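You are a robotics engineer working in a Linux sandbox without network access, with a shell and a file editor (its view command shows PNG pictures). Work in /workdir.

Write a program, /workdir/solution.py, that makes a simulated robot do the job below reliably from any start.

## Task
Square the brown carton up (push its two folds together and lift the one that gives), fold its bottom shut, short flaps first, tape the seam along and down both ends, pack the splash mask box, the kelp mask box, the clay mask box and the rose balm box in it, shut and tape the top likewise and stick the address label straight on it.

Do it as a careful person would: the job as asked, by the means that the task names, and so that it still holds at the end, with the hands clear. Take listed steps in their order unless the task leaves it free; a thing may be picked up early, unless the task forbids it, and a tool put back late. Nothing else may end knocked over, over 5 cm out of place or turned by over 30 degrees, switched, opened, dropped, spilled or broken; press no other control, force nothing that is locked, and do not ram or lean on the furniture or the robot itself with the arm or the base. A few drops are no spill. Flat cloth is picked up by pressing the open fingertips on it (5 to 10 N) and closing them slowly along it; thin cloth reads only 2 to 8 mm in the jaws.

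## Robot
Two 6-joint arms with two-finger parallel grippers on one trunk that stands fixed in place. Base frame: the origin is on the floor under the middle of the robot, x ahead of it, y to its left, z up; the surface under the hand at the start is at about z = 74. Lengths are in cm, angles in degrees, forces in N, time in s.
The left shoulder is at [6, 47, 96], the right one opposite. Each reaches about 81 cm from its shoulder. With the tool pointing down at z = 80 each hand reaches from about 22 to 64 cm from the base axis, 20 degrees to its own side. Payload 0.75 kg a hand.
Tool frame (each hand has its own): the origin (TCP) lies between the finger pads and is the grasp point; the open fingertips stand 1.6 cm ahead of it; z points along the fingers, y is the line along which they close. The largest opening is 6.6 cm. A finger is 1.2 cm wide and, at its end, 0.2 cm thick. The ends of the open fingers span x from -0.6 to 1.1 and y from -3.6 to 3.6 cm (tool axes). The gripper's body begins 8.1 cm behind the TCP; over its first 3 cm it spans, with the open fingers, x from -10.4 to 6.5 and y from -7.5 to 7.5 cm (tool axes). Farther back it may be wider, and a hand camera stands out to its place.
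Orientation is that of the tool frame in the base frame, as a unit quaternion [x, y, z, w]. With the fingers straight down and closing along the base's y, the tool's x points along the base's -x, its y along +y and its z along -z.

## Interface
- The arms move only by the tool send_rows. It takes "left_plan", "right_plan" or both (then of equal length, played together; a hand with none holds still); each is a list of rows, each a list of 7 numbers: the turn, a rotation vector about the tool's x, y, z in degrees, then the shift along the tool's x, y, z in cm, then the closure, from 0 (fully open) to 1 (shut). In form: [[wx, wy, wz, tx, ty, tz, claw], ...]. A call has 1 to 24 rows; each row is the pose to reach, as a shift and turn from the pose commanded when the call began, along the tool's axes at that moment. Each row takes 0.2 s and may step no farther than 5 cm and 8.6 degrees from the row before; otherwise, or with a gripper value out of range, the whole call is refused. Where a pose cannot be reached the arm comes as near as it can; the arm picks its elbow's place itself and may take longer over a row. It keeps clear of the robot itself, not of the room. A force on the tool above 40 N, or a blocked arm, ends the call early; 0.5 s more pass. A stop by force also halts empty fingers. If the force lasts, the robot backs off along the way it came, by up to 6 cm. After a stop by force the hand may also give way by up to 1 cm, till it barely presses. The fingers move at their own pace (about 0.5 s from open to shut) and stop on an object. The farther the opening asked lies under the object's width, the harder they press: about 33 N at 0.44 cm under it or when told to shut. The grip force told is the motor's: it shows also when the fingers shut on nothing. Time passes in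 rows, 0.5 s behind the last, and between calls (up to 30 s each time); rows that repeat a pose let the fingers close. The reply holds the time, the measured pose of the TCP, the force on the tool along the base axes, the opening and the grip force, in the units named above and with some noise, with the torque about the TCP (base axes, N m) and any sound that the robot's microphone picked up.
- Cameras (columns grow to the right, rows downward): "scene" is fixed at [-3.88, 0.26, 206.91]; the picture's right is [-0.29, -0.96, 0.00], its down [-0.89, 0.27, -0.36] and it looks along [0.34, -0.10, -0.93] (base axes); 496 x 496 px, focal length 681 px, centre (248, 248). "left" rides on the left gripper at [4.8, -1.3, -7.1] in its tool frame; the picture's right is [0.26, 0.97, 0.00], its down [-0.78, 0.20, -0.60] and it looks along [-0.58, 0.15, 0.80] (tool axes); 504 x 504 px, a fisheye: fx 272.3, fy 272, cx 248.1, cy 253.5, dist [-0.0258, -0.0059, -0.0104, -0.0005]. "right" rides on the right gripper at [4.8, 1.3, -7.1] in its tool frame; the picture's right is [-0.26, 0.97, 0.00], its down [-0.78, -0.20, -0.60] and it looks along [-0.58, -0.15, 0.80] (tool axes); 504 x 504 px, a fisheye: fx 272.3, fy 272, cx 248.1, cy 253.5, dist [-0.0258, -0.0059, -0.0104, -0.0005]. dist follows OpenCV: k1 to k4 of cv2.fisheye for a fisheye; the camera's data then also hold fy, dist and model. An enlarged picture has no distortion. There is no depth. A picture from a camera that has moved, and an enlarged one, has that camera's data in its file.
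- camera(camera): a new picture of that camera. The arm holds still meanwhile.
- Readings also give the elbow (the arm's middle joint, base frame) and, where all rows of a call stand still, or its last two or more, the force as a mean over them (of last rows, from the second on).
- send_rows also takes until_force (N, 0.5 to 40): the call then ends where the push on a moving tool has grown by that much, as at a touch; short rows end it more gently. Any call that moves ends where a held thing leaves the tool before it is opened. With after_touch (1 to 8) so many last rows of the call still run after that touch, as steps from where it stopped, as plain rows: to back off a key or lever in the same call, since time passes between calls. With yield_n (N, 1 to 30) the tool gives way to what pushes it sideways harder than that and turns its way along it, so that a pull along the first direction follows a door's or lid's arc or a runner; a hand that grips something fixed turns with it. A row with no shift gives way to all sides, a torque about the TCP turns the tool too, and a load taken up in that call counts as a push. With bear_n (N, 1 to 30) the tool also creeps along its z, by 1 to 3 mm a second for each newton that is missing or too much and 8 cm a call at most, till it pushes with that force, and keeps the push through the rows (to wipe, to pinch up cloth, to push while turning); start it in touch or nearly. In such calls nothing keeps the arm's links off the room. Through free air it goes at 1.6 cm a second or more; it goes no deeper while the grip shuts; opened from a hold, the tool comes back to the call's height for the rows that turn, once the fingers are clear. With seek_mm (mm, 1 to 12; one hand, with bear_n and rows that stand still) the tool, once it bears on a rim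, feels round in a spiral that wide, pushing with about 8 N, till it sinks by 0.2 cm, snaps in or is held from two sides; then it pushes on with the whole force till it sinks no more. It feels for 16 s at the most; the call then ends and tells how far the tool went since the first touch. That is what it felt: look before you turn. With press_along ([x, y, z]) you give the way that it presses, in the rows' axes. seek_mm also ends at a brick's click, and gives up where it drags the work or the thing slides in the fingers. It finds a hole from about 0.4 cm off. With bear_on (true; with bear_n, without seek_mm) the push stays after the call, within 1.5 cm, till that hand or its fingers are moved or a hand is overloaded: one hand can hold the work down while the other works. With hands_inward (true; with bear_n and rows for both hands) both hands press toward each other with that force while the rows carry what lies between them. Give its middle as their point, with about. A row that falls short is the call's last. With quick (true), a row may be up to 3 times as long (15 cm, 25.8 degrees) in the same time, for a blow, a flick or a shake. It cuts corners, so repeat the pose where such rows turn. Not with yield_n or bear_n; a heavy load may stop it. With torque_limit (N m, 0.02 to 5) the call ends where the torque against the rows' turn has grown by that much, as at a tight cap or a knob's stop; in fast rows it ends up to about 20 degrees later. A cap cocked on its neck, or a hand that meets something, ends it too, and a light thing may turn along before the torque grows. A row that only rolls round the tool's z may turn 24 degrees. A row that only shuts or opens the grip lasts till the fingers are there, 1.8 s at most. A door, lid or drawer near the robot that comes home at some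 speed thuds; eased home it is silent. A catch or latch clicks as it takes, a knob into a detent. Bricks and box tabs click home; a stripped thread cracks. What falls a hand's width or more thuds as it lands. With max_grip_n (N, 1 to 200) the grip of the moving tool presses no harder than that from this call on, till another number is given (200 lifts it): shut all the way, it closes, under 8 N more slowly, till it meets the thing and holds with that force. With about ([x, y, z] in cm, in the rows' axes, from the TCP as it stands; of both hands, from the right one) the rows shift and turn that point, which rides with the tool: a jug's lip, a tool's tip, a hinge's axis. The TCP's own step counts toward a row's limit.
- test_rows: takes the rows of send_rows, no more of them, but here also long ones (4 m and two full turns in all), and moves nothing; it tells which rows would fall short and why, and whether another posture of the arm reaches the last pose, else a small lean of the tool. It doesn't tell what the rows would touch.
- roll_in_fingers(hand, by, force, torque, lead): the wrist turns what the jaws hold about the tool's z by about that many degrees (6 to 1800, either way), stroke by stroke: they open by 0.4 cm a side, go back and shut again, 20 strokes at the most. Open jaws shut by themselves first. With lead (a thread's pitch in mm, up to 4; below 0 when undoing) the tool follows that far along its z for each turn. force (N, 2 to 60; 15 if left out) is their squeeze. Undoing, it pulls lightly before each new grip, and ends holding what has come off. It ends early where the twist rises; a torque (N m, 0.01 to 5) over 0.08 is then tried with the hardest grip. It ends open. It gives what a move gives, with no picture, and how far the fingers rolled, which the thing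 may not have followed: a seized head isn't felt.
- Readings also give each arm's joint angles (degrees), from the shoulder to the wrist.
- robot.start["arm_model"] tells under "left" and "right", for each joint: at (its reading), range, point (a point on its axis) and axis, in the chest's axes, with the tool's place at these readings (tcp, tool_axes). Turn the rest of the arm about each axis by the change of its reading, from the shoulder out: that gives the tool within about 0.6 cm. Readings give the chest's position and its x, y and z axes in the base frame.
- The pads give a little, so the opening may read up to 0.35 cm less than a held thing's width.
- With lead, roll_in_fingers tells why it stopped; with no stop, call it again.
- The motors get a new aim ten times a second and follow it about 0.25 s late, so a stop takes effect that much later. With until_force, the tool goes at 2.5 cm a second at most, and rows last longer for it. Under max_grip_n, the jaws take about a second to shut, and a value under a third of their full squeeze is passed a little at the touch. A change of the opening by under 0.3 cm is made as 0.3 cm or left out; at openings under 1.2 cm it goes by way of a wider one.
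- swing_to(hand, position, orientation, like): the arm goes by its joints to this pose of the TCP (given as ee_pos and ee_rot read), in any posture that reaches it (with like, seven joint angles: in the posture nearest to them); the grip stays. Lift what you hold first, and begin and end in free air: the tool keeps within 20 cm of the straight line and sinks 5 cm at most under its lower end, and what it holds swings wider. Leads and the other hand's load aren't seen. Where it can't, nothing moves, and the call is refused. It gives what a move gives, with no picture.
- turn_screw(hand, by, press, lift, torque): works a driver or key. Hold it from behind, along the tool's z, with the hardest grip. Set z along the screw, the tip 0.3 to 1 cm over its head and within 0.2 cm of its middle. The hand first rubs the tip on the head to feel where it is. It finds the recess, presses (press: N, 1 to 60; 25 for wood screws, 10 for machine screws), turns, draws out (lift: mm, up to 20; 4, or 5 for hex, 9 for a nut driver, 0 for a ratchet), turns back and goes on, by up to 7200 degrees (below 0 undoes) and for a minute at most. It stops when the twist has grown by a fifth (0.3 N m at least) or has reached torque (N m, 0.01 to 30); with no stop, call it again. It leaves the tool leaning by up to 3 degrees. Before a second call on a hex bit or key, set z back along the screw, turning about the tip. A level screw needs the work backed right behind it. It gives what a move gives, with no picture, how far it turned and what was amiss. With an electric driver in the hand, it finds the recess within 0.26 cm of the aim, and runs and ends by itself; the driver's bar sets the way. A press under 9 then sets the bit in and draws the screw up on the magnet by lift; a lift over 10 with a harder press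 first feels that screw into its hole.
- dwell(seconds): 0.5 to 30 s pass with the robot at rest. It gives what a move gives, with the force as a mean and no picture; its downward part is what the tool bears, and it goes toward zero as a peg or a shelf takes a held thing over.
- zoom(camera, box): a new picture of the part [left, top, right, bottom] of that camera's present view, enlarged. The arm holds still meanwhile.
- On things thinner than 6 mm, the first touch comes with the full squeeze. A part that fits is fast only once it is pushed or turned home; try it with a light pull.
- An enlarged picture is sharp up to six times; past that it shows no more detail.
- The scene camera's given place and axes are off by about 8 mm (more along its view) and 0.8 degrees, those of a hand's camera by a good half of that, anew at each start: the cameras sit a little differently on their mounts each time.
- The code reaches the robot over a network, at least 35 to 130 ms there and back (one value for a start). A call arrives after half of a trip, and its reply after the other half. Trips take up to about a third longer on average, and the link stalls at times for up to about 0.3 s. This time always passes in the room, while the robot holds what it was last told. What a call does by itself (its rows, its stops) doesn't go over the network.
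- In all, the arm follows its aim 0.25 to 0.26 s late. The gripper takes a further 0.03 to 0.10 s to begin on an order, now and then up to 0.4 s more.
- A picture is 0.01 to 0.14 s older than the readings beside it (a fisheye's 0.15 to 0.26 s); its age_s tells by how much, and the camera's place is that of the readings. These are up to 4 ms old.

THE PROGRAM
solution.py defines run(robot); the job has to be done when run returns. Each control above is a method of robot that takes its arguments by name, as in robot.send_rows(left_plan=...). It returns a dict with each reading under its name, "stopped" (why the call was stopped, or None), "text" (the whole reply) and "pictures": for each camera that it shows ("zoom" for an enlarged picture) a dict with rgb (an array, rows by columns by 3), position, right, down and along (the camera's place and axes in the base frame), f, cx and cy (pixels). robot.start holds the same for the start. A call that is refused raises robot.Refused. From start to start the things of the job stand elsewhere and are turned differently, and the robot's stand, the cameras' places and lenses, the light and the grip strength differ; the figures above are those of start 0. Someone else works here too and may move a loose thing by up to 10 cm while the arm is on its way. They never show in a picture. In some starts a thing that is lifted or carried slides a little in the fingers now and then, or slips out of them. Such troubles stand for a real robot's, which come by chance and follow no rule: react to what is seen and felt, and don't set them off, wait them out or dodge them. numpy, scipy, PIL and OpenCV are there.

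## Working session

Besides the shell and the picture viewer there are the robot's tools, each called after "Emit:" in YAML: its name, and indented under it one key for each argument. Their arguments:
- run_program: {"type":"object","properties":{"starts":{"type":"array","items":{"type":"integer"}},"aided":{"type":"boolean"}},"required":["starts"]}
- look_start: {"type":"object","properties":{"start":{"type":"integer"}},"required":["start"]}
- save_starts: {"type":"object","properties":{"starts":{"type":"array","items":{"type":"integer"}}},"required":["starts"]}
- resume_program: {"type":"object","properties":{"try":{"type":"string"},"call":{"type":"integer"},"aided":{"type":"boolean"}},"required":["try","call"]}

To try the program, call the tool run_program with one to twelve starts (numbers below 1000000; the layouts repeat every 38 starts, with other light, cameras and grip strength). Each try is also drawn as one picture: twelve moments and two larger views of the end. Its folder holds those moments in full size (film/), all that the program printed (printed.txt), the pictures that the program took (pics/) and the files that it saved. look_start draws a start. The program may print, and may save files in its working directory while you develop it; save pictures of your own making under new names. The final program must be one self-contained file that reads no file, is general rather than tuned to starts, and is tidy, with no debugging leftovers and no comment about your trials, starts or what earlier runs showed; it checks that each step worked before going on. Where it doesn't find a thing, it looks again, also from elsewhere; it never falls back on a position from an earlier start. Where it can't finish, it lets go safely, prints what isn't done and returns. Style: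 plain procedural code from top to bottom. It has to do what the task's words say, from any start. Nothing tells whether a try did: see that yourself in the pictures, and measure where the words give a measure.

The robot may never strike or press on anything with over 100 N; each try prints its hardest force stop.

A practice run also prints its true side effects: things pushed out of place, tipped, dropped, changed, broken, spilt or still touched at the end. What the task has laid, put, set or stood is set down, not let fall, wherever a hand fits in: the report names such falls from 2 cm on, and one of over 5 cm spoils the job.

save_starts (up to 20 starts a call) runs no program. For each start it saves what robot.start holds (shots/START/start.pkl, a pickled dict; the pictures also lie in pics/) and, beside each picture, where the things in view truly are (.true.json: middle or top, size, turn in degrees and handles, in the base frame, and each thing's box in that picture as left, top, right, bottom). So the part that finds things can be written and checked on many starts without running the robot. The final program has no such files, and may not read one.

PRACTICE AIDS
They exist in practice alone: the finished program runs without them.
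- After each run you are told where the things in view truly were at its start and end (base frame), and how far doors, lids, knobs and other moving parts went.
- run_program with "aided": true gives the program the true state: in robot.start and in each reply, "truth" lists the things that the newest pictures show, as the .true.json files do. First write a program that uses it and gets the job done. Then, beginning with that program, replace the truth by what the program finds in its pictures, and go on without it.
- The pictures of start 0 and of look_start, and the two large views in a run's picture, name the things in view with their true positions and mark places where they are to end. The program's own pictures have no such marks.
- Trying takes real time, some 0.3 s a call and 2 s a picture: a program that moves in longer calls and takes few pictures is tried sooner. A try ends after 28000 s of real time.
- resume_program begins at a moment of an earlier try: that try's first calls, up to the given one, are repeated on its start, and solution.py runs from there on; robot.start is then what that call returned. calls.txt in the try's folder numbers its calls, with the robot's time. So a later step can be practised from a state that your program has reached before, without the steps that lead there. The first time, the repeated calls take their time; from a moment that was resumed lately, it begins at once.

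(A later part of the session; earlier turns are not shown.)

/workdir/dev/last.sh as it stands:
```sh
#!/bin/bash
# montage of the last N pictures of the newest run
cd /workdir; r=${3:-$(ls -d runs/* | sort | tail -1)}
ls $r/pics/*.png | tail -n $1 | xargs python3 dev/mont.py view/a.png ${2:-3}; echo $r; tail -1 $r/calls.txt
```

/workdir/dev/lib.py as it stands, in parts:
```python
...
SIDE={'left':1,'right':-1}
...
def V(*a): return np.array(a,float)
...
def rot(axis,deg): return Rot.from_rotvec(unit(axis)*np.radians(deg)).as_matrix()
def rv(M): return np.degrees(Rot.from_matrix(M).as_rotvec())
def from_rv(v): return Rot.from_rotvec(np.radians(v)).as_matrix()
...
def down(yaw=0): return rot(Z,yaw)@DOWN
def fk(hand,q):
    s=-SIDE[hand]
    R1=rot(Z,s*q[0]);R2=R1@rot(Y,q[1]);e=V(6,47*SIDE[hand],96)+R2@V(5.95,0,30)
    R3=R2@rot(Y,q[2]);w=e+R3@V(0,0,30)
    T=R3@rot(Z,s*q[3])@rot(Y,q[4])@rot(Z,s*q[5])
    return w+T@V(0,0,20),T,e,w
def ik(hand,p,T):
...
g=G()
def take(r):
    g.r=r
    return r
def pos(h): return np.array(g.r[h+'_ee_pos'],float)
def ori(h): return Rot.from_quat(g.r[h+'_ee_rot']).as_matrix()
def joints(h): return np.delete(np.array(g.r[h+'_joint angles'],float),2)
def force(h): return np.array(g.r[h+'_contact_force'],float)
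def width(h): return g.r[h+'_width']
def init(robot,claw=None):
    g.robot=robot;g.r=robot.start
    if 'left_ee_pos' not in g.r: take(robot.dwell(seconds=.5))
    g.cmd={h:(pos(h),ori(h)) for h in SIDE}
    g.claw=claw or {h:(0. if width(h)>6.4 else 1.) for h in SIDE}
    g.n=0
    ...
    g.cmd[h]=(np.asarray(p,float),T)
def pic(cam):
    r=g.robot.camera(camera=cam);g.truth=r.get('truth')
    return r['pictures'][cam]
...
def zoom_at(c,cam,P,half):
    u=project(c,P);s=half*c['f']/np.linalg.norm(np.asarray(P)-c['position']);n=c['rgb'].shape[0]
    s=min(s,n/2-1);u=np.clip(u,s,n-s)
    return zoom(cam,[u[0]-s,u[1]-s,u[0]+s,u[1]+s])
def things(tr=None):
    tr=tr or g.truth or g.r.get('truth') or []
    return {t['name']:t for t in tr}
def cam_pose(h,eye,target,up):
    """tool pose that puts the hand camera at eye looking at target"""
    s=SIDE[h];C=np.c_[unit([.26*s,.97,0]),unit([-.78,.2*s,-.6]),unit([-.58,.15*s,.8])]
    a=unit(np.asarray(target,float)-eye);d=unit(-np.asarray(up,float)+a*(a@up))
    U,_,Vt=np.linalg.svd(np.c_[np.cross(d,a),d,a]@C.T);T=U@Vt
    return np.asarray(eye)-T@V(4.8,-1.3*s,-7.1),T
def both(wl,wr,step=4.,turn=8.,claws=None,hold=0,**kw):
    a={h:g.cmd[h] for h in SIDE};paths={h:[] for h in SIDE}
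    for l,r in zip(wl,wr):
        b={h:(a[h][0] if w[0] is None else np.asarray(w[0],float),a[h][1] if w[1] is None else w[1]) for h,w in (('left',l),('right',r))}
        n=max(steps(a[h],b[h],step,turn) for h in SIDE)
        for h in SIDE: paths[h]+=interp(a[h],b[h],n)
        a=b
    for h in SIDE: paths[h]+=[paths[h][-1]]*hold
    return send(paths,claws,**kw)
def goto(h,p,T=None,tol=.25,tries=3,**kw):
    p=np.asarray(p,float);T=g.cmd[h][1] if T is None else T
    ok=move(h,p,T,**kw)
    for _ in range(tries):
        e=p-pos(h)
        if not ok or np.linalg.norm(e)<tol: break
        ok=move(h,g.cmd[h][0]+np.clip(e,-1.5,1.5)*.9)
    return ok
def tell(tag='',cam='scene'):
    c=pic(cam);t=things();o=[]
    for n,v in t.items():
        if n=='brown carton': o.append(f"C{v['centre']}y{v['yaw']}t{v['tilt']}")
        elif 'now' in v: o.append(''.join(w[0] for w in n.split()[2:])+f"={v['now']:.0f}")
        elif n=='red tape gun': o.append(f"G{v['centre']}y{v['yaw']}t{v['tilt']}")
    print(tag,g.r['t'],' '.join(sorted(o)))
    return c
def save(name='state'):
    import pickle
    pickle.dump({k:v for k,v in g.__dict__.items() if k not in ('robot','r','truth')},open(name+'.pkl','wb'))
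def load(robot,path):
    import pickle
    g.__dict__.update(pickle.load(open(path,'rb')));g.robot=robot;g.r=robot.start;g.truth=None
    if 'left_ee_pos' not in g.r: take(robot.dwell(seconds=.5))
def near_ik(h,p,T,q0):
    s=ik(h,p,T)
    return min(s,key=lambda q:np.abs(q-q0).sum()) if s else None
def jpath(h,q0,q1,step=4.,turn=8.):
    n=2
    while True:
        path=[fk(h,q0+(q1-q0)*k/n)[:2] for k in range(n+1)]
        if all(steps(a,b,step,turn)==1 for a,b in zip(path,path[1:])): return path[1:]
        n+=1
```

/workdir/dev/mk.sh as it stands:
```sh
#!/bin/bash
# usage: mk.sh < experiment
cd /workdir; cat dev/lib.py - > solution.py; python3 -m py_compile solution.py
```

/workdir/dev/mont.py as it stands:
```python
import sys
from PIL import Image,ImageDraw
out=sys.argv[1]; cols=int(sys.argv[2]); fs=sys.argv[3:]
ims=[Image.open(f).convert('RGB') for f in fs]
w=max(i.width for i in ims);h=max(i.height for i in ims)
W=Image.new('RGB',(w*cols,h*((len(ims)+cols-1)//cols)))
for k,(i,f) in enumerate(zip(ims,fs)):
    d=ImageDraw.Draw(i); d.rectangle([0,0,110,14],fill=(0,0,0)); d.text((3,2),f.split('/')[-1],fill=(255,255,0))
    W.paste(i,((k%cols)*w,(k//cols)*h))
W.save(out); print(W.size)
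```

```bash
cd /workdir && python3 - <<'E'
s=open('dev/lib.py').read()
a=s.index('def init(');b=s.index('def pic(')
new='''FRIC=V(.33,.68,.52,.25,.25,.35)
def near_ik(h,p,T,q0):
    s=ik(h,p,T)
    return min(s,key=lambda q:np.abs(q-q0).sum()) if s else None
def init(robot,claw=None):
    g.robot=robot;g.r=robot.start;g.truth=None
    if 'left_ee_pos' not in g.r: take(robot.dwell(seconds=.5))
    g.cmd={h:(pos(h),ori(h)) for h in SIDE};g.des=dict(g.cmd)
    g.lead={h:np.zeros(6) for h in SIDE};g.bias={h:np.zeros(6) for h in SIDE}
    g.claw=claw or {h:(0. if width(h)>6.4 else 1.) for h in SIDE}
def status(h,tag=''):
    p,T=g.des[h]
    print(f"{tag} t{g.r['t']} {h[0]} p{pos(h)} e{pos(h)-p} r{rv(ori(h)@T.T).round(1)} F{force(h)} w{width(h)} g{g.r[h+'_finger_force']} q{joints(h).round(0)}",(g.r['stopped'] or '')[:90])
def interp(a,b,n):
    d=rv(b[1]@a[1].T)
    return [(a[0]+(b[0]-a[0])*k/n,from_rv(d*k/n)@a[1]) for k in range(1,n+1)]
def steps(a,b,step,turn):
    return max(1,int(np.ceil(max(np.linalg.norm(b[0]-a[0])/step,np.linalg.norm(rv(b[1]@a[1].T))/turn)-1e-6)))
def with_lead(h,path,comp=True):
    q=near_ik(h,*g.des[h],joints(h));q=joints(h) if q is None else q
    lead=g.lead[h];out=[]
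    for p,T in path:
        qn=near_ik(h,p,T,q)
        if qn is None: print('UNREACHABLE',h,p);out.append(((p,T),lead));continue
        if comp: lead=np.clip(lead+3*(qn-q),-FRIC,FRIC)
        q=qn;out.append((fk(h,q+lead+g.bias[h])[:2],lead))
    return out
def send(paths,claws=None,comp=True,**kw):
    n=max(len(v) for v in paths.values());rows={}
    for h,path in paths.items():
        path=path+[path[-1]]*(n-len(path))
        cl=(claws or {}).get(h,g.claw[h])
        cl=list(cl)+[cl[-1]]*(n-len(cl)) if hasattr(cl,'__len__') else [cl]*n
        rows[h]=[(d,c,l,k) for d,(c,l),k in zip(path,with_lead(h,path,comp),cl)]
    i=0;prev={h:(g.des[h],g.cmd[h],g.lead[h],g.claw[h]) for h in paths};full={h:[] for h in paths}
    for i in range(n):
        m=max(steps(prev[h][1],rows[h][i][1],4.9,8.5) for h in paths)
        for h in paths:
            r=rows[h][i]
            full[h]+=[(d,c,r[2],r[3]) for d,c in zip(interp(prev[h][0],r[0],m),interp(prev[h][1],r[1],m))];prev[h]=r
    n=len(full[h])
    for i in range(0,n,24):
        plans={}
        for h in paths:
            p0,T0=g.cmd[h]
            plans[h+'_plan']=[[*map(float,rv(T0.T@T)),*map(float,T0.T@(p-p0)),float(c)] for _,(p,T),_,c in full[h][i:i+24]]
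        take(g.robot.send_rows(**plans,**kw))
        for h in paths:
            part=full[h][i:i+24];start=g.cmd[h]
            g.des[h],g.cmd[h],g.lead[h],g.claw[h]=part[-1]
            if g.r['stopped']:
                fine=[c for a,b in zip([start]+[r[1] for r in part],[r[1] for r in part]) for c in [a]+interp(a,b,10)]
                g.cmd[h]=min(fine,key=lambda c:np.linalg.norm(c[0]-pos(h))+.1*np.linalg.norm(rv(c[1]@ori(h).T)))
                if np.linalg.norm(g.cmd[h][0]-pos(h))>1.5: g.cmd[h]=(pos(h),g.cmd[h][1])
                g.des[h]=(pos(h),min((r[0] for r in part),key=lambda c:np.linalg.norm(rv(c[1]@ori(h).T)))[1]);g.lead[h]=np.zeros(6)
        if g.r['stopped']: return False
    return True
def route(h,wps,step=4.,turn=7.):
    a=g.des[h];path=[]
    for p,T in wps:
        b=(a[0] if p is None else np.asarray(p,float),a[1] if T is None else T)
        path+=interp(a,b,steps(a,b,step,turn));a=b
    return path
def move(h,p=None,T=None,claw=None,step=4.,turn=7.,hold=0,**kw):
    path=route(h,[(p,T)],step,turn)
    return send({h:path+[path[-1]]*hold},None if claw is None else {h:claw},**kw)
def shift(h,d,**kw): return move(h,g.des[h][0]+np.asarray(d,float),**kw)
def grip(h,c,**kw): return send({h:[g.des[h]]},{h:c},**kw)
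def settle(*hands,tol=.15,tries=3):
    for _ in range(tries):
        todo={}
        for h in hands:
            p,T=g.des[h]
            if np.linalg.norm(pos(h)-p)<tol and np.linalg.norm(rv(ori(h)@T.T))<.8: continue
            q=near_ik(h,p,T,joints(h));qm=near_ik(h,pos(h),ori(h),joints(h))
            if q is None or qm is None: continue
            e=np.clip(q-qm,-3,3);act=np.abs(e)>.08
            same=act&(e*g.lead[h]>0)&(np.abs(g.lead[h])>.8*FRIC)
            g.bias[h]=g.bias[h]+np.where(same,.9*e,0)
            g.lead[h]=np.where(act&~same,FRIC*np.sign(e),g.lead[h]);todo[h]=[g.des[h]]
        if not todo: return
        send(todo)
def goto(h,p,T=None,tol=.15,tries=3,**kw):
    ok=move(h,p,T,**kw)
    if ok: settle(h,tol=tol,tries=tries)
    return ok
def swing(h,p,T,like=None):
    kw={} if like is None else {'like':[float(v) for v in np.insert(like,2,0)]}
    take(g.robot.swing_to(hand=h,position=[float(v) for v in p],orientation=[float(v) for v in Rot.from_matrix(T).as_quat()],**kw))
    g.cmd[h]=g.des[h]=(np.asarray(p,float),T);g.lead[h]=np.zeros(6);g.bias[h]=np.zeros(6)
'''
s=s[:a]+new+s[b:]
a=s.index('def goto(h,p,T=None,tol=.25');b=s.index('def tell(')
s=s[:a]+s[b:]
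a=s.rindex('def near_ik');b=s.index('def jpath')
s=s[:a]+s[b:]
s=s.replace("a={h:g.cmd[h] for h in SIDE};paths","a={h:g.des[h] for h in SIDE};paths").replace("def both(wl,wr,step=4.,turn=8.","def both(wl,wr,step=4.,turn=7.")
open('dev/lib.py','w').write(s)
E
dev/mk.sh <<'E'
def run(robot):
    init(robot)
    TL=rot(X,-15)@down(90);TR=rot(X,22)@down(-90)
    both([(V(41,6,95),TL),(V(41,4.6,79),TL)],[(V(41,-38,92),TR),(V(41,-36.5,79),TR)],claws={'left':0,'right':0})
    status('left');status('right');settle('left','right');status('left');status('right')
    both([(V(41,4.6,74.9),TL)],[(V(41,-36.5,74.9),TR)],step=1);status('left');status('right')
    zl=pos('left')[2];zr=pos('right')[2]
    both([(V(41,3.6,zl-.1),TL)],[(V(41,-35,zr-.1),TR)],step=.5);status('left');status('right');tell()
    for i in range(3):
        shift('right',V(0,.7,0),step=.5);status('right');status('left');tell()
    y0=g.des['right'][0][1]
    for a in (8,16,24,32):
        move('right',V(41,y0+15*(1-np.cos(np.radians(a))),zr+15*np.sin(np.radians(a))),step=.5);status('right');tell()
    pic('right');pic('left')
    save()
E
```

```text
(no output)
```

Emit:
run_program:
  starts: [17]
  aided: true

```text
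start 17: the program ran to its end; ended at 19 s after 22 calls; force stops 0; side effects: order carton right is still touched; order carton left is still touched; order splash is still touched; picture: runs/010_start17/film.png
truly, at the start (base frame, cm): brown carton middle [41.2, -8.3, 74.2], turned -90.0 degrees; splash mask box middle [35.7, 9.8, 76.3], turned 0.0 degrees; brown carton inside top [36.2, -8.3, 81.8], turned -90.0 degrees; kelp mask box middle [58.6, 9.8, 75.8], turned -82.0 degrees; clay mask box middle [42.7, 16.5, 76.3], turned -96.0 degrees; rose balm box middle [41.0, 25.3, 75.6], turned -36.0 degrees; address label middle [52.7, 22.8, 81.5], turned -90.0 degrees; brown carton back wall middle [41.2, -23.2, 75.1], turned to 178.0 degrees (shut 90.0, open 0.0); brown carton back bottom flap middle [31.8, -23.2, 75.1], turned to 0.0 degrees (shut 90.0, open 0.0); brown carton front bottom flap middle [31.8, -8.3, 74.2], turned to 0.0 degrees (shut 90.0, open 0.0); brown carton back top flap middle [50.6, -23.2, 75.1], turned to 0.0 degrees (shut 90.0, open 0.0); brown carton left wall middle [41.2, -4.7, 74.8], turned to 2.0 degrees (shut 90.0, open 0.0); brown carton left bottom flap middle [32.2, -4.7, 74.8], turned to 0.0 degrees (shut 90.0, open 0.0); brown carton front top flap middle [50.6, -8.3, 74.2], turned to 0.0 degrees (shut 90.0, open 0.0); brown carton left top flap middle [50.2, -4.7, 74.8], turned to 0.0 degrees (shut 90.0, open 0.0); label feeder middle [55.3, 22.7, 77.7], turned -90.0 degrees
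truly, at the end (base frame, cm): brown carton middle [41.2, -7.3, 76.5], turned -89.0 degrees; splash mask box middle [35.7, 9.8, 76.3], turned 0.0 degrees; brown carton inside top [36.4, -5.8, 84.1], turned -89.0 degrees; kelp mask box middle [58.6, 9.8, 75.8], turned -82.0 degrees; clay mask box middle [42.7, 16.5, 76.3], turned -96.0 degrees; rose balm box middle [41.0, 25.3, 75.6], turned -36.0 degrees; address label middle [52.7, 22.8, 81.5], turned -90.0 degrees; brown carton left wall middle [41.2, -3.7, 76.4], turned to 2.0 degrees (shut 90.0, open 0.0); brown carton right wall middle [41.4, -25.4, 80.6], turned to 2.0 degrees (shut 90.0, open 0.0); brown carton left top flap middle [50.2, -3.7, 76.3], turned to 0.0 degrees (shut 90.0, open 0.0); brown carton right top flap middle [50.4, -25.3, 80.5], turned to -0.0 degrees (shut 90.0, open 0.0); brown carton left bottom flap middle [32.2, -3.8, 76.6], turned to 0.0 degrees (shut 90.0, open 0.0); brown carton back wall middle [41.4, -21.8, 80.5], turned to 178.0 degrees (shut 90.0, open 0.0); brown carton right bottom flap middle [32.4, -25.4, 80.7], turned to -0.0 degrees (shut 90.0, open 0.0); brown carton front top flap middle [50.6, -7.2, 76.4], turned to 0.1 degrees (shut 90.0, open 0.0); brown carton back top flap middle [50.8, -21.7, 80.4], turned to 0.0 degrees (shut 90.0, open 0.0)
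truly, parts that move: brown carton back wall turns from 90 (shut) to 0 (open) degrees: 178 at the start, 178 to 178 on the way, 178 at the end; brown carton back bottom flap turns from 90 (shut) to 0 (open) degrees: 0 at the start, 0 to 0 on the way, 0 at the end; brown carton front bottom flap turns from 90 (shut) to 0 (open) degrees: 0 at the start, 0 to 0.1 on the way, 0.1 at the end; brown carton back top flap turns from 90 (shut) to 0 (open) degrees: 0 at the start, 0 to 0 on the way, 0 at the end; brown carton left wall turns from 90 (shut) to 0 (open) degrees: 2 at the start, 2 to 2 on the way, 2 at the end; brown carton left bottom flap turns from 90 (shut) to 0 (open) degrees: 0 at the start, 0 to 0 on the way, 0 at the end; brown carton front top flap turns from 90 (shut) to 0 (open) degrees: 0 at the start, 0 to 0.1 on the way, 0.1 at the end; brown carton left top flap turns from 90 (shut) to 0 (open) degrees: 0 at the start, 0 to 0 on the way, 0 at the end
.  36.  60.] 
 t9.0 l p[41.07  3.83 75.81] e[0.07 0.23 0.17] r[0.7 0.  0.1] F[-7.7  9.7 11. ] w6.48 g0.0 q[ 48.  49.  73.  13.  48. 130.] 
 t9.0 r p[ 41.55 -35.39  75.6 ] e[ 0.55 -0.39  0.29] r[ 0.3 -0.7 -0.4] F[ 0.1 -3.1 -1.2] w6.59 g0.1 q[  6.  29. 119.  40.  36.  63.] 
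 9.0 C[41.2, -7.8, 74.2]y-90.0t0 G[43.6, -49.4, 76.9]y10.0t0 bbf=0 btf=0 bw=178 fbf=0 ftf=0 lbf=0 ltf=0 lw=2
 t10.0 r p[ 41.86 -35.38  75.58] e[ 0.86 -1.08  0.27] r[ 0.  -1.3 -0.8] F[-0.1 -5.8 -0.2] w6.59 g0.1 q[  7.  29. 119.  40.  35.  63.] 
 t10.0 l p[41.07  3.84 75.81] e[0.07 0.24 0.17] r[0.9 0.  0.1] F[-7.6 10.8 10.4] w6.48 g0.1 q[ 48.  49.  73.  13.  48. 130.] 
 10.0 C[41.2, -7.8, 74.2]y-90.0t0 G[43.6, -49.4, 76.9]y10.0t0 bbf=0 btf=0 bw=178 fbf=0 ftf=0 lbf=0 ltf=0 lw=2
 t11.1 r p[ 41.94 -35.38  75.56] e[ 0.94 -1.78  0.25] r[-0.6 -1.1 -1.6] F[ -2.1 -10.7   0.9] w6.59 g0.0 q[  7.  29. 119.  40.  34.  65.] 
 t11.1 l p[41.07  3.84 75.81] e[0.07 0.24 0.17] r[ 0.9 -0.  -0.1] F[-7.5 10.  10.9] w6.48 g0.1 q[ 48.  49.  73.  13.  48. 130.] 
 11.1 C[41.2, -7.7, 74.2]y-90.0t0 G[43.6, -49.4, 76.9]y10.0t0 bbf=0 btf=0 bw=178 fbf=0 ftf=0 lbf=0 ltf=0 lw=2
 t12.1 r p[ 41.92 -35.26  75.48] e[ 0.92 -2.36  0.17] r[-0.6 -0.9 -1.6] F[ -6.5 -16.6   9.1] w6.59 g0.1 q[  7.  29. 119.  39.  34.  65.] 
 t12.1 l p[41.08  3.86 75.8 ] e[0.08 0.26 0.16] r[ 1.  -0.1 -0.3] F[-6.6 10.6 11.2] w6.51 g0.1 q[ 48.  49.  73.  13.  48. 129.] 
 12.1 C[41.2, -7.7, 74.2]y-90.0t0 G[43.6, -49.4, 76.9]y10.0t0 bbf=0 btf=0 bw=178 fbf=0 ftf=0 lbf=0 ltf=0 lw=2
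 t13.7 r p[ 41.92 -35.14  77.17] e[ 0.92 -2.39 -0.33] r[-0.6 -0.7 -1.3] F[  0.6 -12.5  -1.2] w6.59 g0.0 q[  7.  26. 119.  37.  37.  68.] 
 13.7 C[41.2, -7.7, 74.7]y-90.0t3 G[43.6, -49.4, 76.9]y10.0t0 bbf=0 btf=0 bw=178 fbf=0 ftf=0 lbf=0 ltf=0 lw=2
 t15.3 r p[ 41.72 -34.9   79.23] e[ 0.72 -2.58 -0.31] r[-1.1 -0.4 -1.2] F[  0.7 -13.1  -0.7] w6.59 g0.0 q[  8.  23. 119.  34.  40.  73.] 
 15.3 C[41.1, -7.7, 75.3]y-90.0t6 G[43.6, -49.4, 76.9]y10.0t0 bbf=0 btf=0 bw=178 fbf=0 ftf=0 lbf=0 ltf=0 lw=2
 t16.9 r p[ 41.98 -34.61  81.32] e[ 0.98 -3.01 -0.19] r[-1.3 -0.7 -1.5] F[  0.  -15.1  -0.3] w6.59 g0.0 q[  9.  20. 118.  31.  42.  77.] 
 16.9 C[41.2, -7.6, 75.9]y-90.0t9 G[43.6, -49.4, 76.9]y10.0t0 bbf=0 btf=0 bw=178 fbf=0 ftf=0 lbf=0 ltf=0 lw=2
 t18.5 r p[ 42.16 -34.1   83.15] e[ 1.16 -3.48 -0.21] r[-1.6 -0.7 -1.8] F[ -0.2 -16.9   1.7] w6.59 g0.1 q[ 10.  18. 117.  29.  45.  80.] 
 18.5 C[41.2, -7.3, 76.5]y-89.0t12 G[43.6, -49.4, 76.9]y10.0t0 bbf=0 btf=0 bw=178 fbf=0 ftf=0 lbf=0 ltf=0 lw=2
```

```bash
cd /workdir && dev/last.sh 3; head -12 $(ls -d runs/* | tail -1)/printed.txt
```

```text
(1512, 504)
runs/010_start17
22 18.7 s camera
 t4.4 l p[40.95  4.84 78.92] e[-0.05  0.24 -0.08] r[0.3 0.3 0. ] F[0.5 0.5 0.6] w6.59 g0.1 q[ 47.  44.  76.  14.  50. 129.] 
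 t4.4 r p[ 40.71 -36.08  79.04] e[-0.29  0.42  0.04] r[ 0.7  0.1 -0.1] F[-0.5  0.   0.3] w6.59 g0.1 q[  5.  22. 121.  36.  41.  66.] 
 t6.1 l p[40.95  4.56 79.01] e[-0.05 -0.04  0.01] r[ 0.1  0.4 -0.1] F[ 0.3  0.3 -0.8] w6.59 g0.1 q[ 47.  44.  76.  14.  50. 129.] 
 t6.1 r p[ 41.03 -36.46  78.98] e[ 0.03  0.04 -0.02] r[ 0.3  0.3 -0.1] F[-0.7 -0.8 -1.7] w6.59 g0.0 q[  5.  23. 120.  35.  41.  67.] 
 t7.7 l p[41.01  3.88 75.74] e[ 0.01 -0.72  0.84] r[-0.7 -0.3 -0.2] F[-3.8  3.7 13. ] w6.59 g0.0 q[ 47.  48.  75.  15.  46. 128.] 
 t7.7 r p[ 41.28 -36.5   75.41] e[0.28 0.   0.51] r[ 0.6 -0.8  0.2] F[-9.4 -4.3 19.6] w6.45 g0.1 q[  4.  29. 120.  41.  36.  60.] 
 t9.0 l p[41.07  3.83 75.81] e[0.07 0.23 0.17] r[0.7 0.  0.1] F[-7.7  9.7 11. ] w6.48 g0.0 q[ 48.  49.  73.  13.  48. 130.] 
 t9.0 r p[ 41.55 -35.39  75.6 ] e[ 0.55 -0.39  0.29] r[ 0.3 -0.7 -0.4] F[ 0.1 -3.1 -1.2] w6.59 g0.1 q[  6.  29. 119.  40.  36.  63.] 
 9.0 C[41.2, -7.8, 74.2]y-90.0t0 G[43.6, -49.4, 76.9]y10.0t0 bbf=0 btf=0 bw=178 fbf=0 ftf=0 lbf=0 ltf=0 lw=2
 t10.0 r p[ 41.86 -35.38  75.58] e[ 0.86 -1.08  0.27] r[ 0.  -1.3 -0.8] F[-0.1 -5.8 -0.2] w6.59 g0.1 q[  7.  29. 119.  40.  35.  63.] 
 t10.0 l p[41.07  3.84 75.81] e[0.07 0.24 0.17] r[0.9 0.  0.1] F[-7.6 10.8 10.4] w6.48 g0.1 q[ 48.  49.  73.  13.  48. 130.] 
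 10.0 C[41.2, -7.8, 74.2]y-90.0t0 G[43.6, -49.4, 76.9]y10.0t0 bbf=0 btf=0 bw=178 fbf=0 ftf=0 lbf=0 ltf=0 lw=2
```

View /workdir/view/a.png

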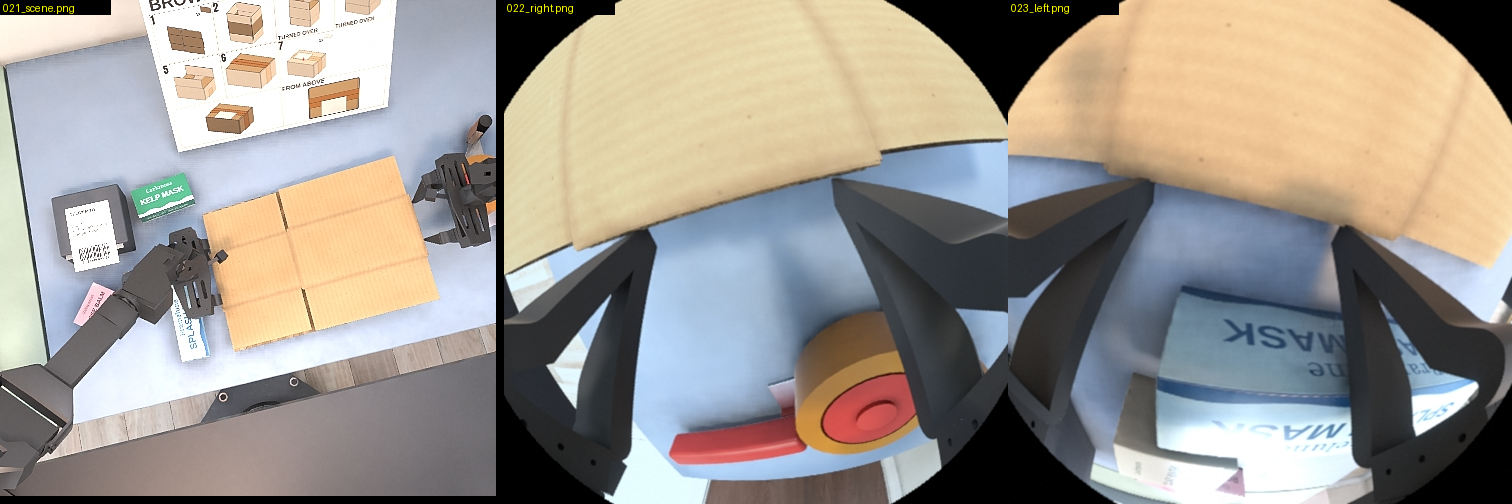

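```bash
cd /workdir && dev/mk.sh <<'E'
def run(robot):
    load(robot,'/workdir/runs/010_start17/state.pkl')
    for i in range(5):
        shift('right',V(0,1,0),step=.5);status('right');status('left');tell()
    pic('right');pic('left')
    save()
E
```

```text
(no output)
```

Emit:
resume_program:
  try: "010_start17"
  call: 22
  aided: true

```text
start 17: the program ran to its end; ended at 24 s after 12 calls; force stops 0; side effects: order carton is still touched; order carton right is still touched; order carton left is still touched; order splash is still touched; picture: runs/011_start17/film.png
truly, at the start (base frame, cm): brown carton middle [41.2, -8.3, 74.2], turned -90.0 degrees; splash mask box middle [35.7, 9.8, 76.3], turned 0.0 degrees; brown carton inside top [36.2, -8.3, 81.8], turned -90.0 degrees; kelp mask box middle [58.6, 9.8, 75.8], turned -82.0 degrees; clay mask box middle [42.7, 16.5, 76.3], turned -96.0 degrees; rose balm box middle [41.0, 25.3, 75.6], turned -36.0 degrees; address label middle [52.7, 22.8, 81.5], turned -90.0 degrees; brown carton back wall middle [41.2, -23.2, 75.1], turned to 178.0 degrees (shut 90.0, open 0.0); brown carton back bottom flap middle [31.8, -23.2, 75.1], turned to 0.0 degrees (shut 90.0, open 0.0); brown carton front bottom flap middle [31.8, -8.3, 74.2], turned to 0.0 degrees (shut 90.0, open 0.0); brown carton back top flap middle [50.6, -23.2, 75.1], turned to 0.0 degrees (shut 90.0, open 0.0); brown carton left wall middle [41.2, -4.7, 74.8], turned to 2.0 degrees (shut 90.0, open 0.0); brown carton left bottom flap middle [32.2, -4.7, 74.8], turned to 0.0 degrees (shut 90.0, open 0.0); brown carton front top flap middle [50.6, -8.3, 74.2], turned to 0.0 degrees (shut 90.0, open 0.0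); brown carton left top flap middle [50.2, -4.7, 74.8], turned to 0.0 degrees (shut 90.0, open 0.0); label feeder middle [55.3, 22.7, 77.7], turned -90.0 degrees
truly, at the end (base frame, cm): brown carton middle [42.7, -6.1, 76.2], turned -89.0 degrees; splash mask box middle [36.0, 11.0, 76.3], turned 4.0 degrees; brown carton inside top [37.7, -4.8, 83.8], turned -89.0 degrees; kelp mask box middle [58.6, 9.8, 75.8], turned -82.0 degrees; clay mask box middle [42.7, 16.6, 76.3], turned -95.0 degrees; rose balm box middle [41.0, 25.3, 75.6], turned -36.0 degrees; address label middle [52.7, 22.8, 81.5], turned -90.0 degrees; brown carton left wall middle [42.6, -2.5, 76.2], turned to 2.1 degrees (shut 90.0, open 0.0); brown carton right wall middle [43.0, -24.3, 79.9], turned to 2.1 degrees (shut 90.0, open 0.0); brown carton left top flap middle [51.6, -2.4, 76.2], turned to 0.0 degrees (shut 90.0, open 0.0); brown carton right top flap middle [52.0, -24.1, 79.8], turned to -0.0 degrees (shut 90.0, open 0.0); brown carton left bottom flap middle [33.6, -2.7, 76.3], turned to 0.0 degrees (shut 90.0, open 0.0); brown carton back wall middle [43.0, -20.7, 79.9], turned to 177.9 degrees (shut 90.0, open 0.0); brown carton right bottom flap middle [34.0, -24.4, 79.9], turned to -0.0 degrees (shut 90.0, open 0.0); brown carton front top flap middle [52.1, -5.9, 76.2], turned to 0.1 degrees (shut 90.0, open 0.0); brown carton back top flap middle [52.3, -20.5, 79.8], turned to 0.0 degrees (shut 90.0, open 0.0)
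truly, parts that move: brown carton back wall turns from 90 (shut) to 0 (open) degrees: 178 at the start, 177.9 to 178 on the way, 177.9 at the end; brown carton back bottom flap turns from 90 (shut) to 0 (open) degrees: 0 at the start, 0 to 0 on the way, 0 at the end; brown carton front bottom flap turns from 90 (shut) to 0 (open) degrees: 0 at the start, 0 to 0.1 on the way, 0.1 at the end; brown carton back top flap turns from 90 (shut) to 0 (open) degrees: 0 at the start, 0 to 0 on the way, 0 at the end; brown carton left wall turns from 90 (shut) to 0 (open) degrees: 2 at the start, 2 to 2.1 on the way, 2.1 at the end; brown carton left bottom flap turns from 90 (shut) to 0 (open) degrees: 0 at the start, 0 to 0 on the way, 0 at the end; brown carton front top flap turns from 90 (shut) to 0 (open) degrees: 0 at the start, 0 to 0.1 on the way, 0.1 at the end; brown carton left top flap turns from 90 (shut) to 0 (open) degrees: 0 at the start, 0 to 0 on the way, 0 at the end
 t19.7 r p[ 42.42 -33.86  83.19] e[ 1.42 -4.24 -0.17] r[-2.  -1.3 -2.3] F[ -1.4 -22.2   4.6] w6.59 g0.1 q[ 10.  18. 116.  28.  44.  82.] 
 t19.7 l p[41.5   4.19 75.76] e[0.5  0.59 0.12] r[ 1.4 -0.8 -1.4] F[-4.2 10.9  9.7] w6.56 g0.2 q[ 47.  49.  73.  12.  48. 128.] 
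 19.7 C[41.5, -7.1, 76.5]y-89.0t12 G[43.6, -49.4, 76.9]y10.0t0 bbf=0 btf=0 bw=178 fbf=0 ftf=0 lbf=0 ltf=0 lw=2
 t20.7 r p[ 42.69 -33.53  82.91] e[ 1.69 -4.91 -0.45] r[-2.5 -1.2 -2.6] F[ -1.5 -25.5   4.7] w6.59 g0.1 q[ 11.  18. 116.  28.  43.  83.] 
 t20.7 l p[41.92  4.58 75.75] e[0.92 0.98 0.11] r[ 1.8 -1.1 -1.4] F[-3.4 13.4 11.1] w6.56 g0.1 q[ 47.  49.  73.  12.  48. 128.] 
 20.7 C[41.9, -6.7, 76.4]y-90.0t11 G[43.6, -49.4, 76.9]y10.0t0 bbf=0 btf=0 bw=178 fbf=0 ftf=0 lbf=0 ltf=0 lw=2
 t21.7 r p[ 43.06 -33.18  82.78] e[ 2.06 -5.56 -0.58] r[-2.7 -1.4 -3.2] F[ -2.1 -28.3   5.2] w6.56 g0.1 q[ 11.  19. 115.  27.  43.  84.] 
 t21.7 l p[42.31  4.96 75.74] e[1.31 1.36 0.1 ] r[ 2.  -1.3 -1.4] F[-2.6 15.2 13.6] w6.56 g0.2 q[ 46.  49.  73.  11.  48. 128.] 
 21.7 C[42.3, -6.3, 76.3]y-90.0t11 G[43.6, -49.4, 76.9]y10.0t0 bbf=0 btf=0 bw=178 fbf=0 ftf=0 lbf=0 ltf=0 lw=2
 t22.8 r p[ 43.55 -33.18  82.72] e[0. 0. 0.] r[-3.1 -1.4 -4.1] F[ 0.2 -1.6 -0.2] w6.59 g0.1 q[ 11.  19. 114.  27.  43.  86.] stopped in row 2 (right hand): the arm was blocked (hand on something outside); the comman
 t22.8 l p[42.53  5.19 75.74] e[1.53 1.59 0.1 ] r[ 2.  -1.4 -1. ] F[0.6 1.2 0.5] w6.59 g0.0 q[ 46.  49.  73.  11.  48. 128.] stopped in row 2 (right hand): the arm was blocked (hand on something outside); the comman
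 22.8 C[42.6, -6.1, 76.3]y-89.0t11 G[43.6, -49.4, 76.9]y10.0t0 bbf=0 btf=0 bw=178 fbf=0 ftf=0 lbf=0 ltf=0 lw=2
 t23.9 r p[ 43.75 -33.18  82.36] e[ 0.2  -1.   -0.36] r[-3.2 -1.6 -4.3] F[-3.  -6.2  0.2] w6.59 g0.1 q[ 11.  20. 114.  27.  42.  86.] 
 t23.9 l p[42.58  5.24 75.74] e[1.58 1.64 0.1 ] r[ 2.1 -1.4 -1. ] F[-0.1  1.4  2.2] w6.59 g0.0 q[ 46.  49.  73.  11.  48. 128.] 
 23.9 C[42.7, -6.1, 76.2]y-89.0t11 G[43.6, -49.4, 76.9]y10.0t0 bbf=0 btf=0 bw=178 fbf=0 ftf=0 lbf=0 ltf=0 lw=2
```

```bash
cd /workdir && dev/mk.sh <<'E'
def run(robot):
    init(robot)
    h='right'
    move('left',V(30,35,100))
    for eye,tg in ((V(20,-30,84),V(28.5,-30,74.7)),(V(42,-42,82),V(37,-34,74.7))):
        pass
    # low view along the right fold from the far side, and on the fold from the right
    p,T=cam_pose(h,V(60,-34,82),V(50,-34,72),Z);print(p,ik(h,p,T))
    T=down(0)@rot(Y,-10)
    goto(h,V(27,-33,85),T);goto(h,V(25,-33,77),T);status(h)
    c=pic(h)
    zoom_at(c,h,V(28.4,-33.5,74.7),2.0)
    zoom_at(c,h,V(35.6,-34.2,74.7),2.0)
    goto(h,V(25,-16,77),T);status(h)
    c=pic(h)
    zoom_at(c,h,V(28.4,-15.5,74.7),5)
    goto(h,V(25,1,77),T);status(h)
    c=pic(h)
    zoom_at(c,h,V(28.4,2,74.7),2.5)
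    zoom_at(c,h,V(35.6,2.7,74.7),2.5)
E
```

```text
(no output)
```

Emit:
run_program:
  starts: [17]

```text
start 17: the program ran to its end; ended at 16 s after 23 calls; force stops 0; side effects: none; picture: runs/012_start17/film.png
truly, at the start (base frame, cm): brown carton middle [41.2, -8.3, 74.2], turned -90.0 degrees; splash mask box middle [35.7, 9.8, 76.3], turned 0.0 degrees; brown carton inside top [36.2, -8.3, 81.8], turned -90.0 degrees; kelp mask box middle [58.6, 9.8, 75.8], turned -82.0 degrees; clay mask box middle [42.7, 16.5, 76.3], turned -96.0 degrees; rose balm box middle [41.0, 25.3, 75.6], turned -36.0 degrees; address label middle [52.7, 22.8, 81.5], turned -90.0 degrees; brown carton back wall middle [41.2, -23.2, 75.1], turned to 178.0 degrees (shut 90.0, open 0.0); brown carton back bottom flap middle [31.8, -23.2, 75.1], turned to 0.0 degrees (shut 90.0, open 0.0); brown carton front bottom flap middle [31.8, -8.3, 74.2], turned to 0.0 degrees (shut 90.0, open 0.0); brown carton back top flap middle [50.6, -23.2, 75.1], turned to 0.0 degrees (shut 90.0, open 0.0); brown carton left wall middle [41.2, -4.7, 74.8], turned to 2.0 degrees (shut 90.0, open 0.0); brown carton left bottom flap middle [32.2, -4.7, 74.8], turned to 0.0 degrees (shut 90.0, open 0.0); brown carton front top flap middle [50.6, -8.3, 74.2], turned to 0.0 degrees (shut 90.0, open 0.0); brown carton left top flap middle [50.2, -4.7, 74.8], turned to 0.0 degrees (shut 90.0, open 0.0); label feeder middle [55.3, 22.7, 77.7], turned -90.0 degrees
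truly, at the end (base frame, cm): brown carton middle [41.2, -8.3, 74.2], turned -90.0 degrees; splash mask box middle [35.7, 9.8, 76.3], turned 0.0 degrees; brown carton inside top [36.2, -8.3, 81.8], turned -90.0 degrees; kelp mask box middle [58.6, 9.8, 75.8], turned -82.0 degrees; clay mask box middle [42.7, 16.5, 76.3], turned -96.0 degrees; rose balm box middle [41.0, 25.3, 75.6], turned -36.0 degrees; address label middle [52.7, 22.8, 81.5], turned -90.0 degrees; brown carton left bottom flap middle [32.2, -4.7, 74.8], turned to 0.0 degrees (shut 90.0, open 0.0); brown carton front bottom flap middle [31.8, -8.3, 74.2], turned to 0.0 degrees (shut 90.0, open 0.0); brown carton left wall middle [41.2, -4.7, 74.8], turned to 2.0 degrees (shut 90.0, open 0.0); brown carton back bottom flap middle [31.8, -23.2, 75.1], turned to 0.0 degrees (shut 90.0, open 0.0); brown carton left top flap middle [50.2, -4.7, 74.8], turned to 0.0 degrees (shut 90.0, open 0.0); brown carton front top flap middle [50.6, -8.3, 74.2], turned to 0.0 degrees (shut 90.0, open 0.0); small pink bowl middle [33.2, 46.7, 75.8], turned -90.0 degrees; brown carton right bottom flap middle [32.2, -26.8, 74.4], turned to -0.0 degrees (shut 90.0, open 0.0); brown carton back wall middle [41.2, -23.2, 75.1], turned to 178.0 degrees (shut 90.0, open 0.0)
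truly, parts that move: brown carton back wall turns from 90 (shut) to 0 (open) degrees: 178 at the start, 178 to 178 on the way, 178 at the end; brown carton back bottom flap turns from 90 (shut) to 0 (open) degrees: 0 at the start, 0 to 0 on the way, 0 at the end; brown carton front bottom flap turns from 90 (shut) to 0 (open) degrees: 0 at the start, 0 to 0 on the way, 0 at the end; brown carton back top flap turns from 90 (shut) to 0 (open) degrees: 0 at the start, 0 to 0 on the way, 0 at the end; brown carton left wall turns from 90 (shut) to 0 (open) degrees: 2 at the start, 2 to 2 on the way, 2 at the end; brown carton left bottom flap turns from 90 (shut) to 0 (open) degrees: 0 at the start, 0 to 0 on the way, 0 at the end; brown carton front top flap turns from 90 (shut) to 0 (open) degrees: 0 at the start, 0 to 0 on the way, 0 at the end; brown carton left top flap turns from 90 (shut) to 0 (open) degrees: 0 at the start, 0 to 0 on the way, 0 at the end
[ 53.69 -34.03  76.06] []
 t7.6 r p[ 25.06 -33.    77.13] e[0.06 0.   0.13] r[ 0.  -0.1  0. ] F[ 0.6 -0.1  1.1] w6.59 g0.0 q[ 42.   8. 151. -27.  15.  68.] 
 t11.6 r p[ 25.16 -16.07  77.02] e[ 0.16 -0.07  0.02] r[ 0.2  0.1 -0.6] F[ 1.   2.4 -0.7] w6.59 g0.1 q[ 63.  23. 121. -17.  32.  78.] 
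 t15.6 r p[24.9   0.89 76.74] e[-0.1  -0.11 -0.26] r[-0.1 -0.2  0.3] F[ 1.7  3.1 -2.4] w6.59 g0.1 q[ 72.  45.  79. -12.  54.  79.]
```

```bash
cd /workdir && r=$(ls -d runs/* | sort | tail -1); python3 dev/mont.py view/a.png 3 $(ls $r/pics/*.png | sed -n '4,6p;8p;10,11p')
```

```text
(1512, 1008)
```

View /workdir/view/a.png

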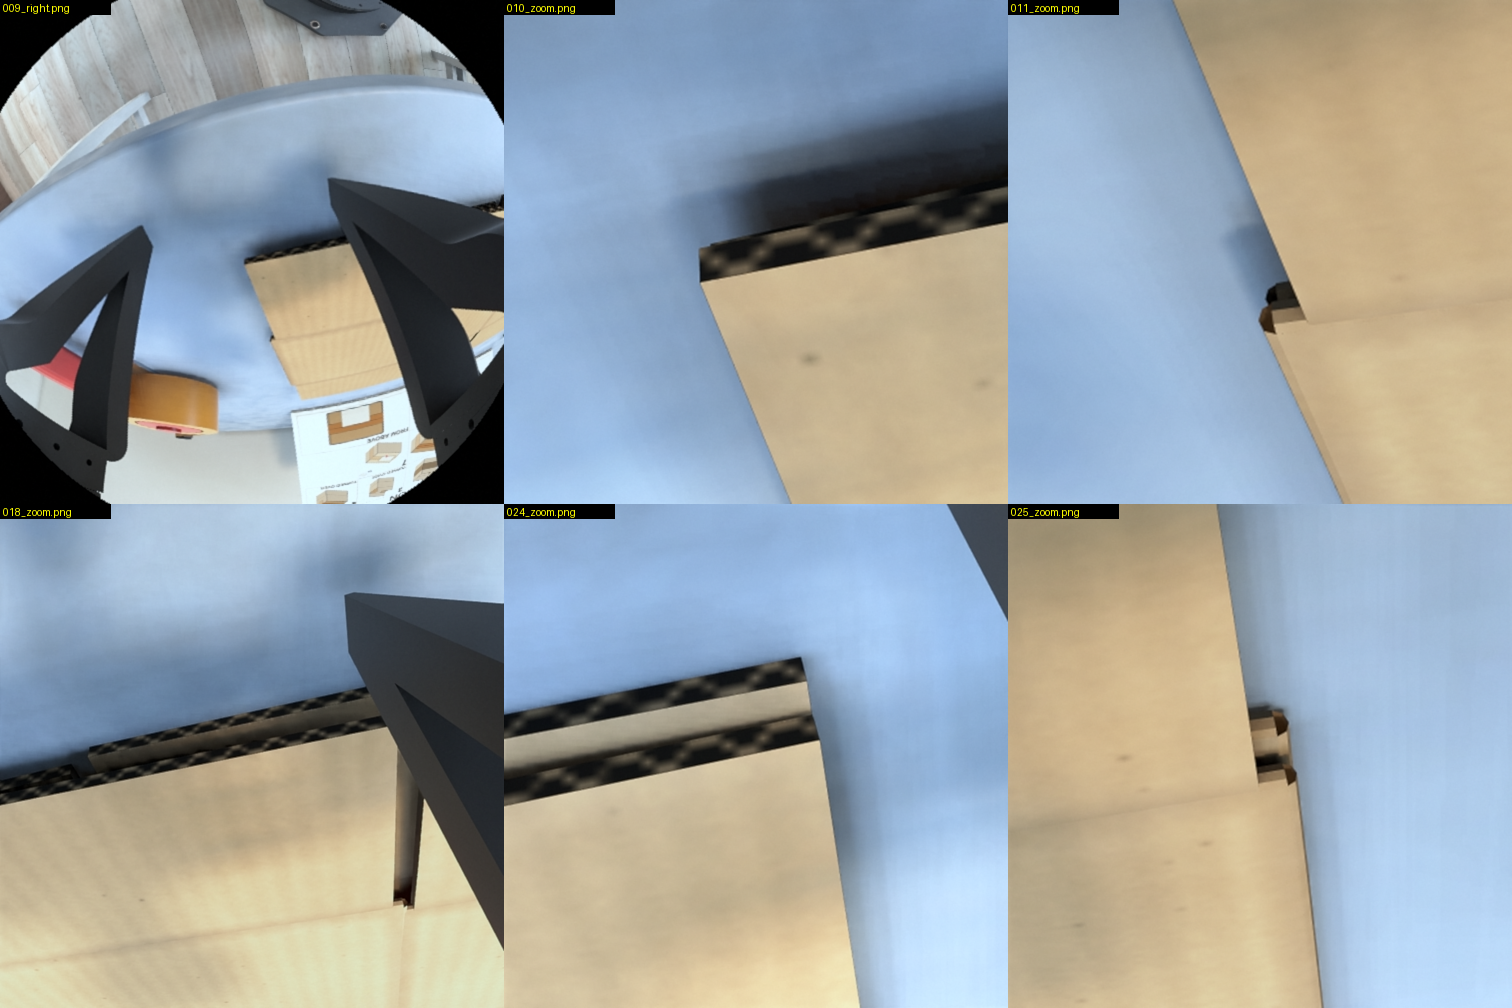

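```bash
cd /workdir && dev/mk.sh <<'E'
def run(robot):
    init(robot)
    TL=rot(X,3)@down(90)
    for tr in (-18,-28,-8):
        TR=rot(X,tr)@down(-90)
        yl=3.9;yr=-35.2
        both([(V(40.5,yl,90),TL),(V(40.5,yl,78),TL)],[(V(41,yr-1,90),TR),(V(41,yr-1,78),TR)],claws={'left':0,'right':0})
        settle('left','right')
        both([(V(40.5,yl,75.3),TL)],[(V(41,yr-1,75.5),TR)],step=1);status('left');status('right')
        zl=pos('left')[2];zr=pos('right')[2]
        both([(V(40.5,yl-.5,zl),TL)],[(V(41,yr+1,zr+.1),TR)],step=.5)
        for i in range(3):
            both([(g.des['left'][0]+V(0,-.7,0),None)],[(g.des['right'][0]+V(0,1.3,0),None)],step=.5);status('right');status('left');tell()
        shift('right',V(0,0,1.5),step=.5);status('right');tell()
        pic('right');pic('left')
        if things()['brown carton left wall']['now']>5: break
        shift('right',V(0,0,-1.5),step=.5)
        both([(pos('left')+V(0,1,0),None),(pos('left')+V(0,1,10),None)],[(pos('right')-V(0,2,0),None),(pos('right')+V(0,-2,10),None)])
    save()
E
```

```text
(no output)
```

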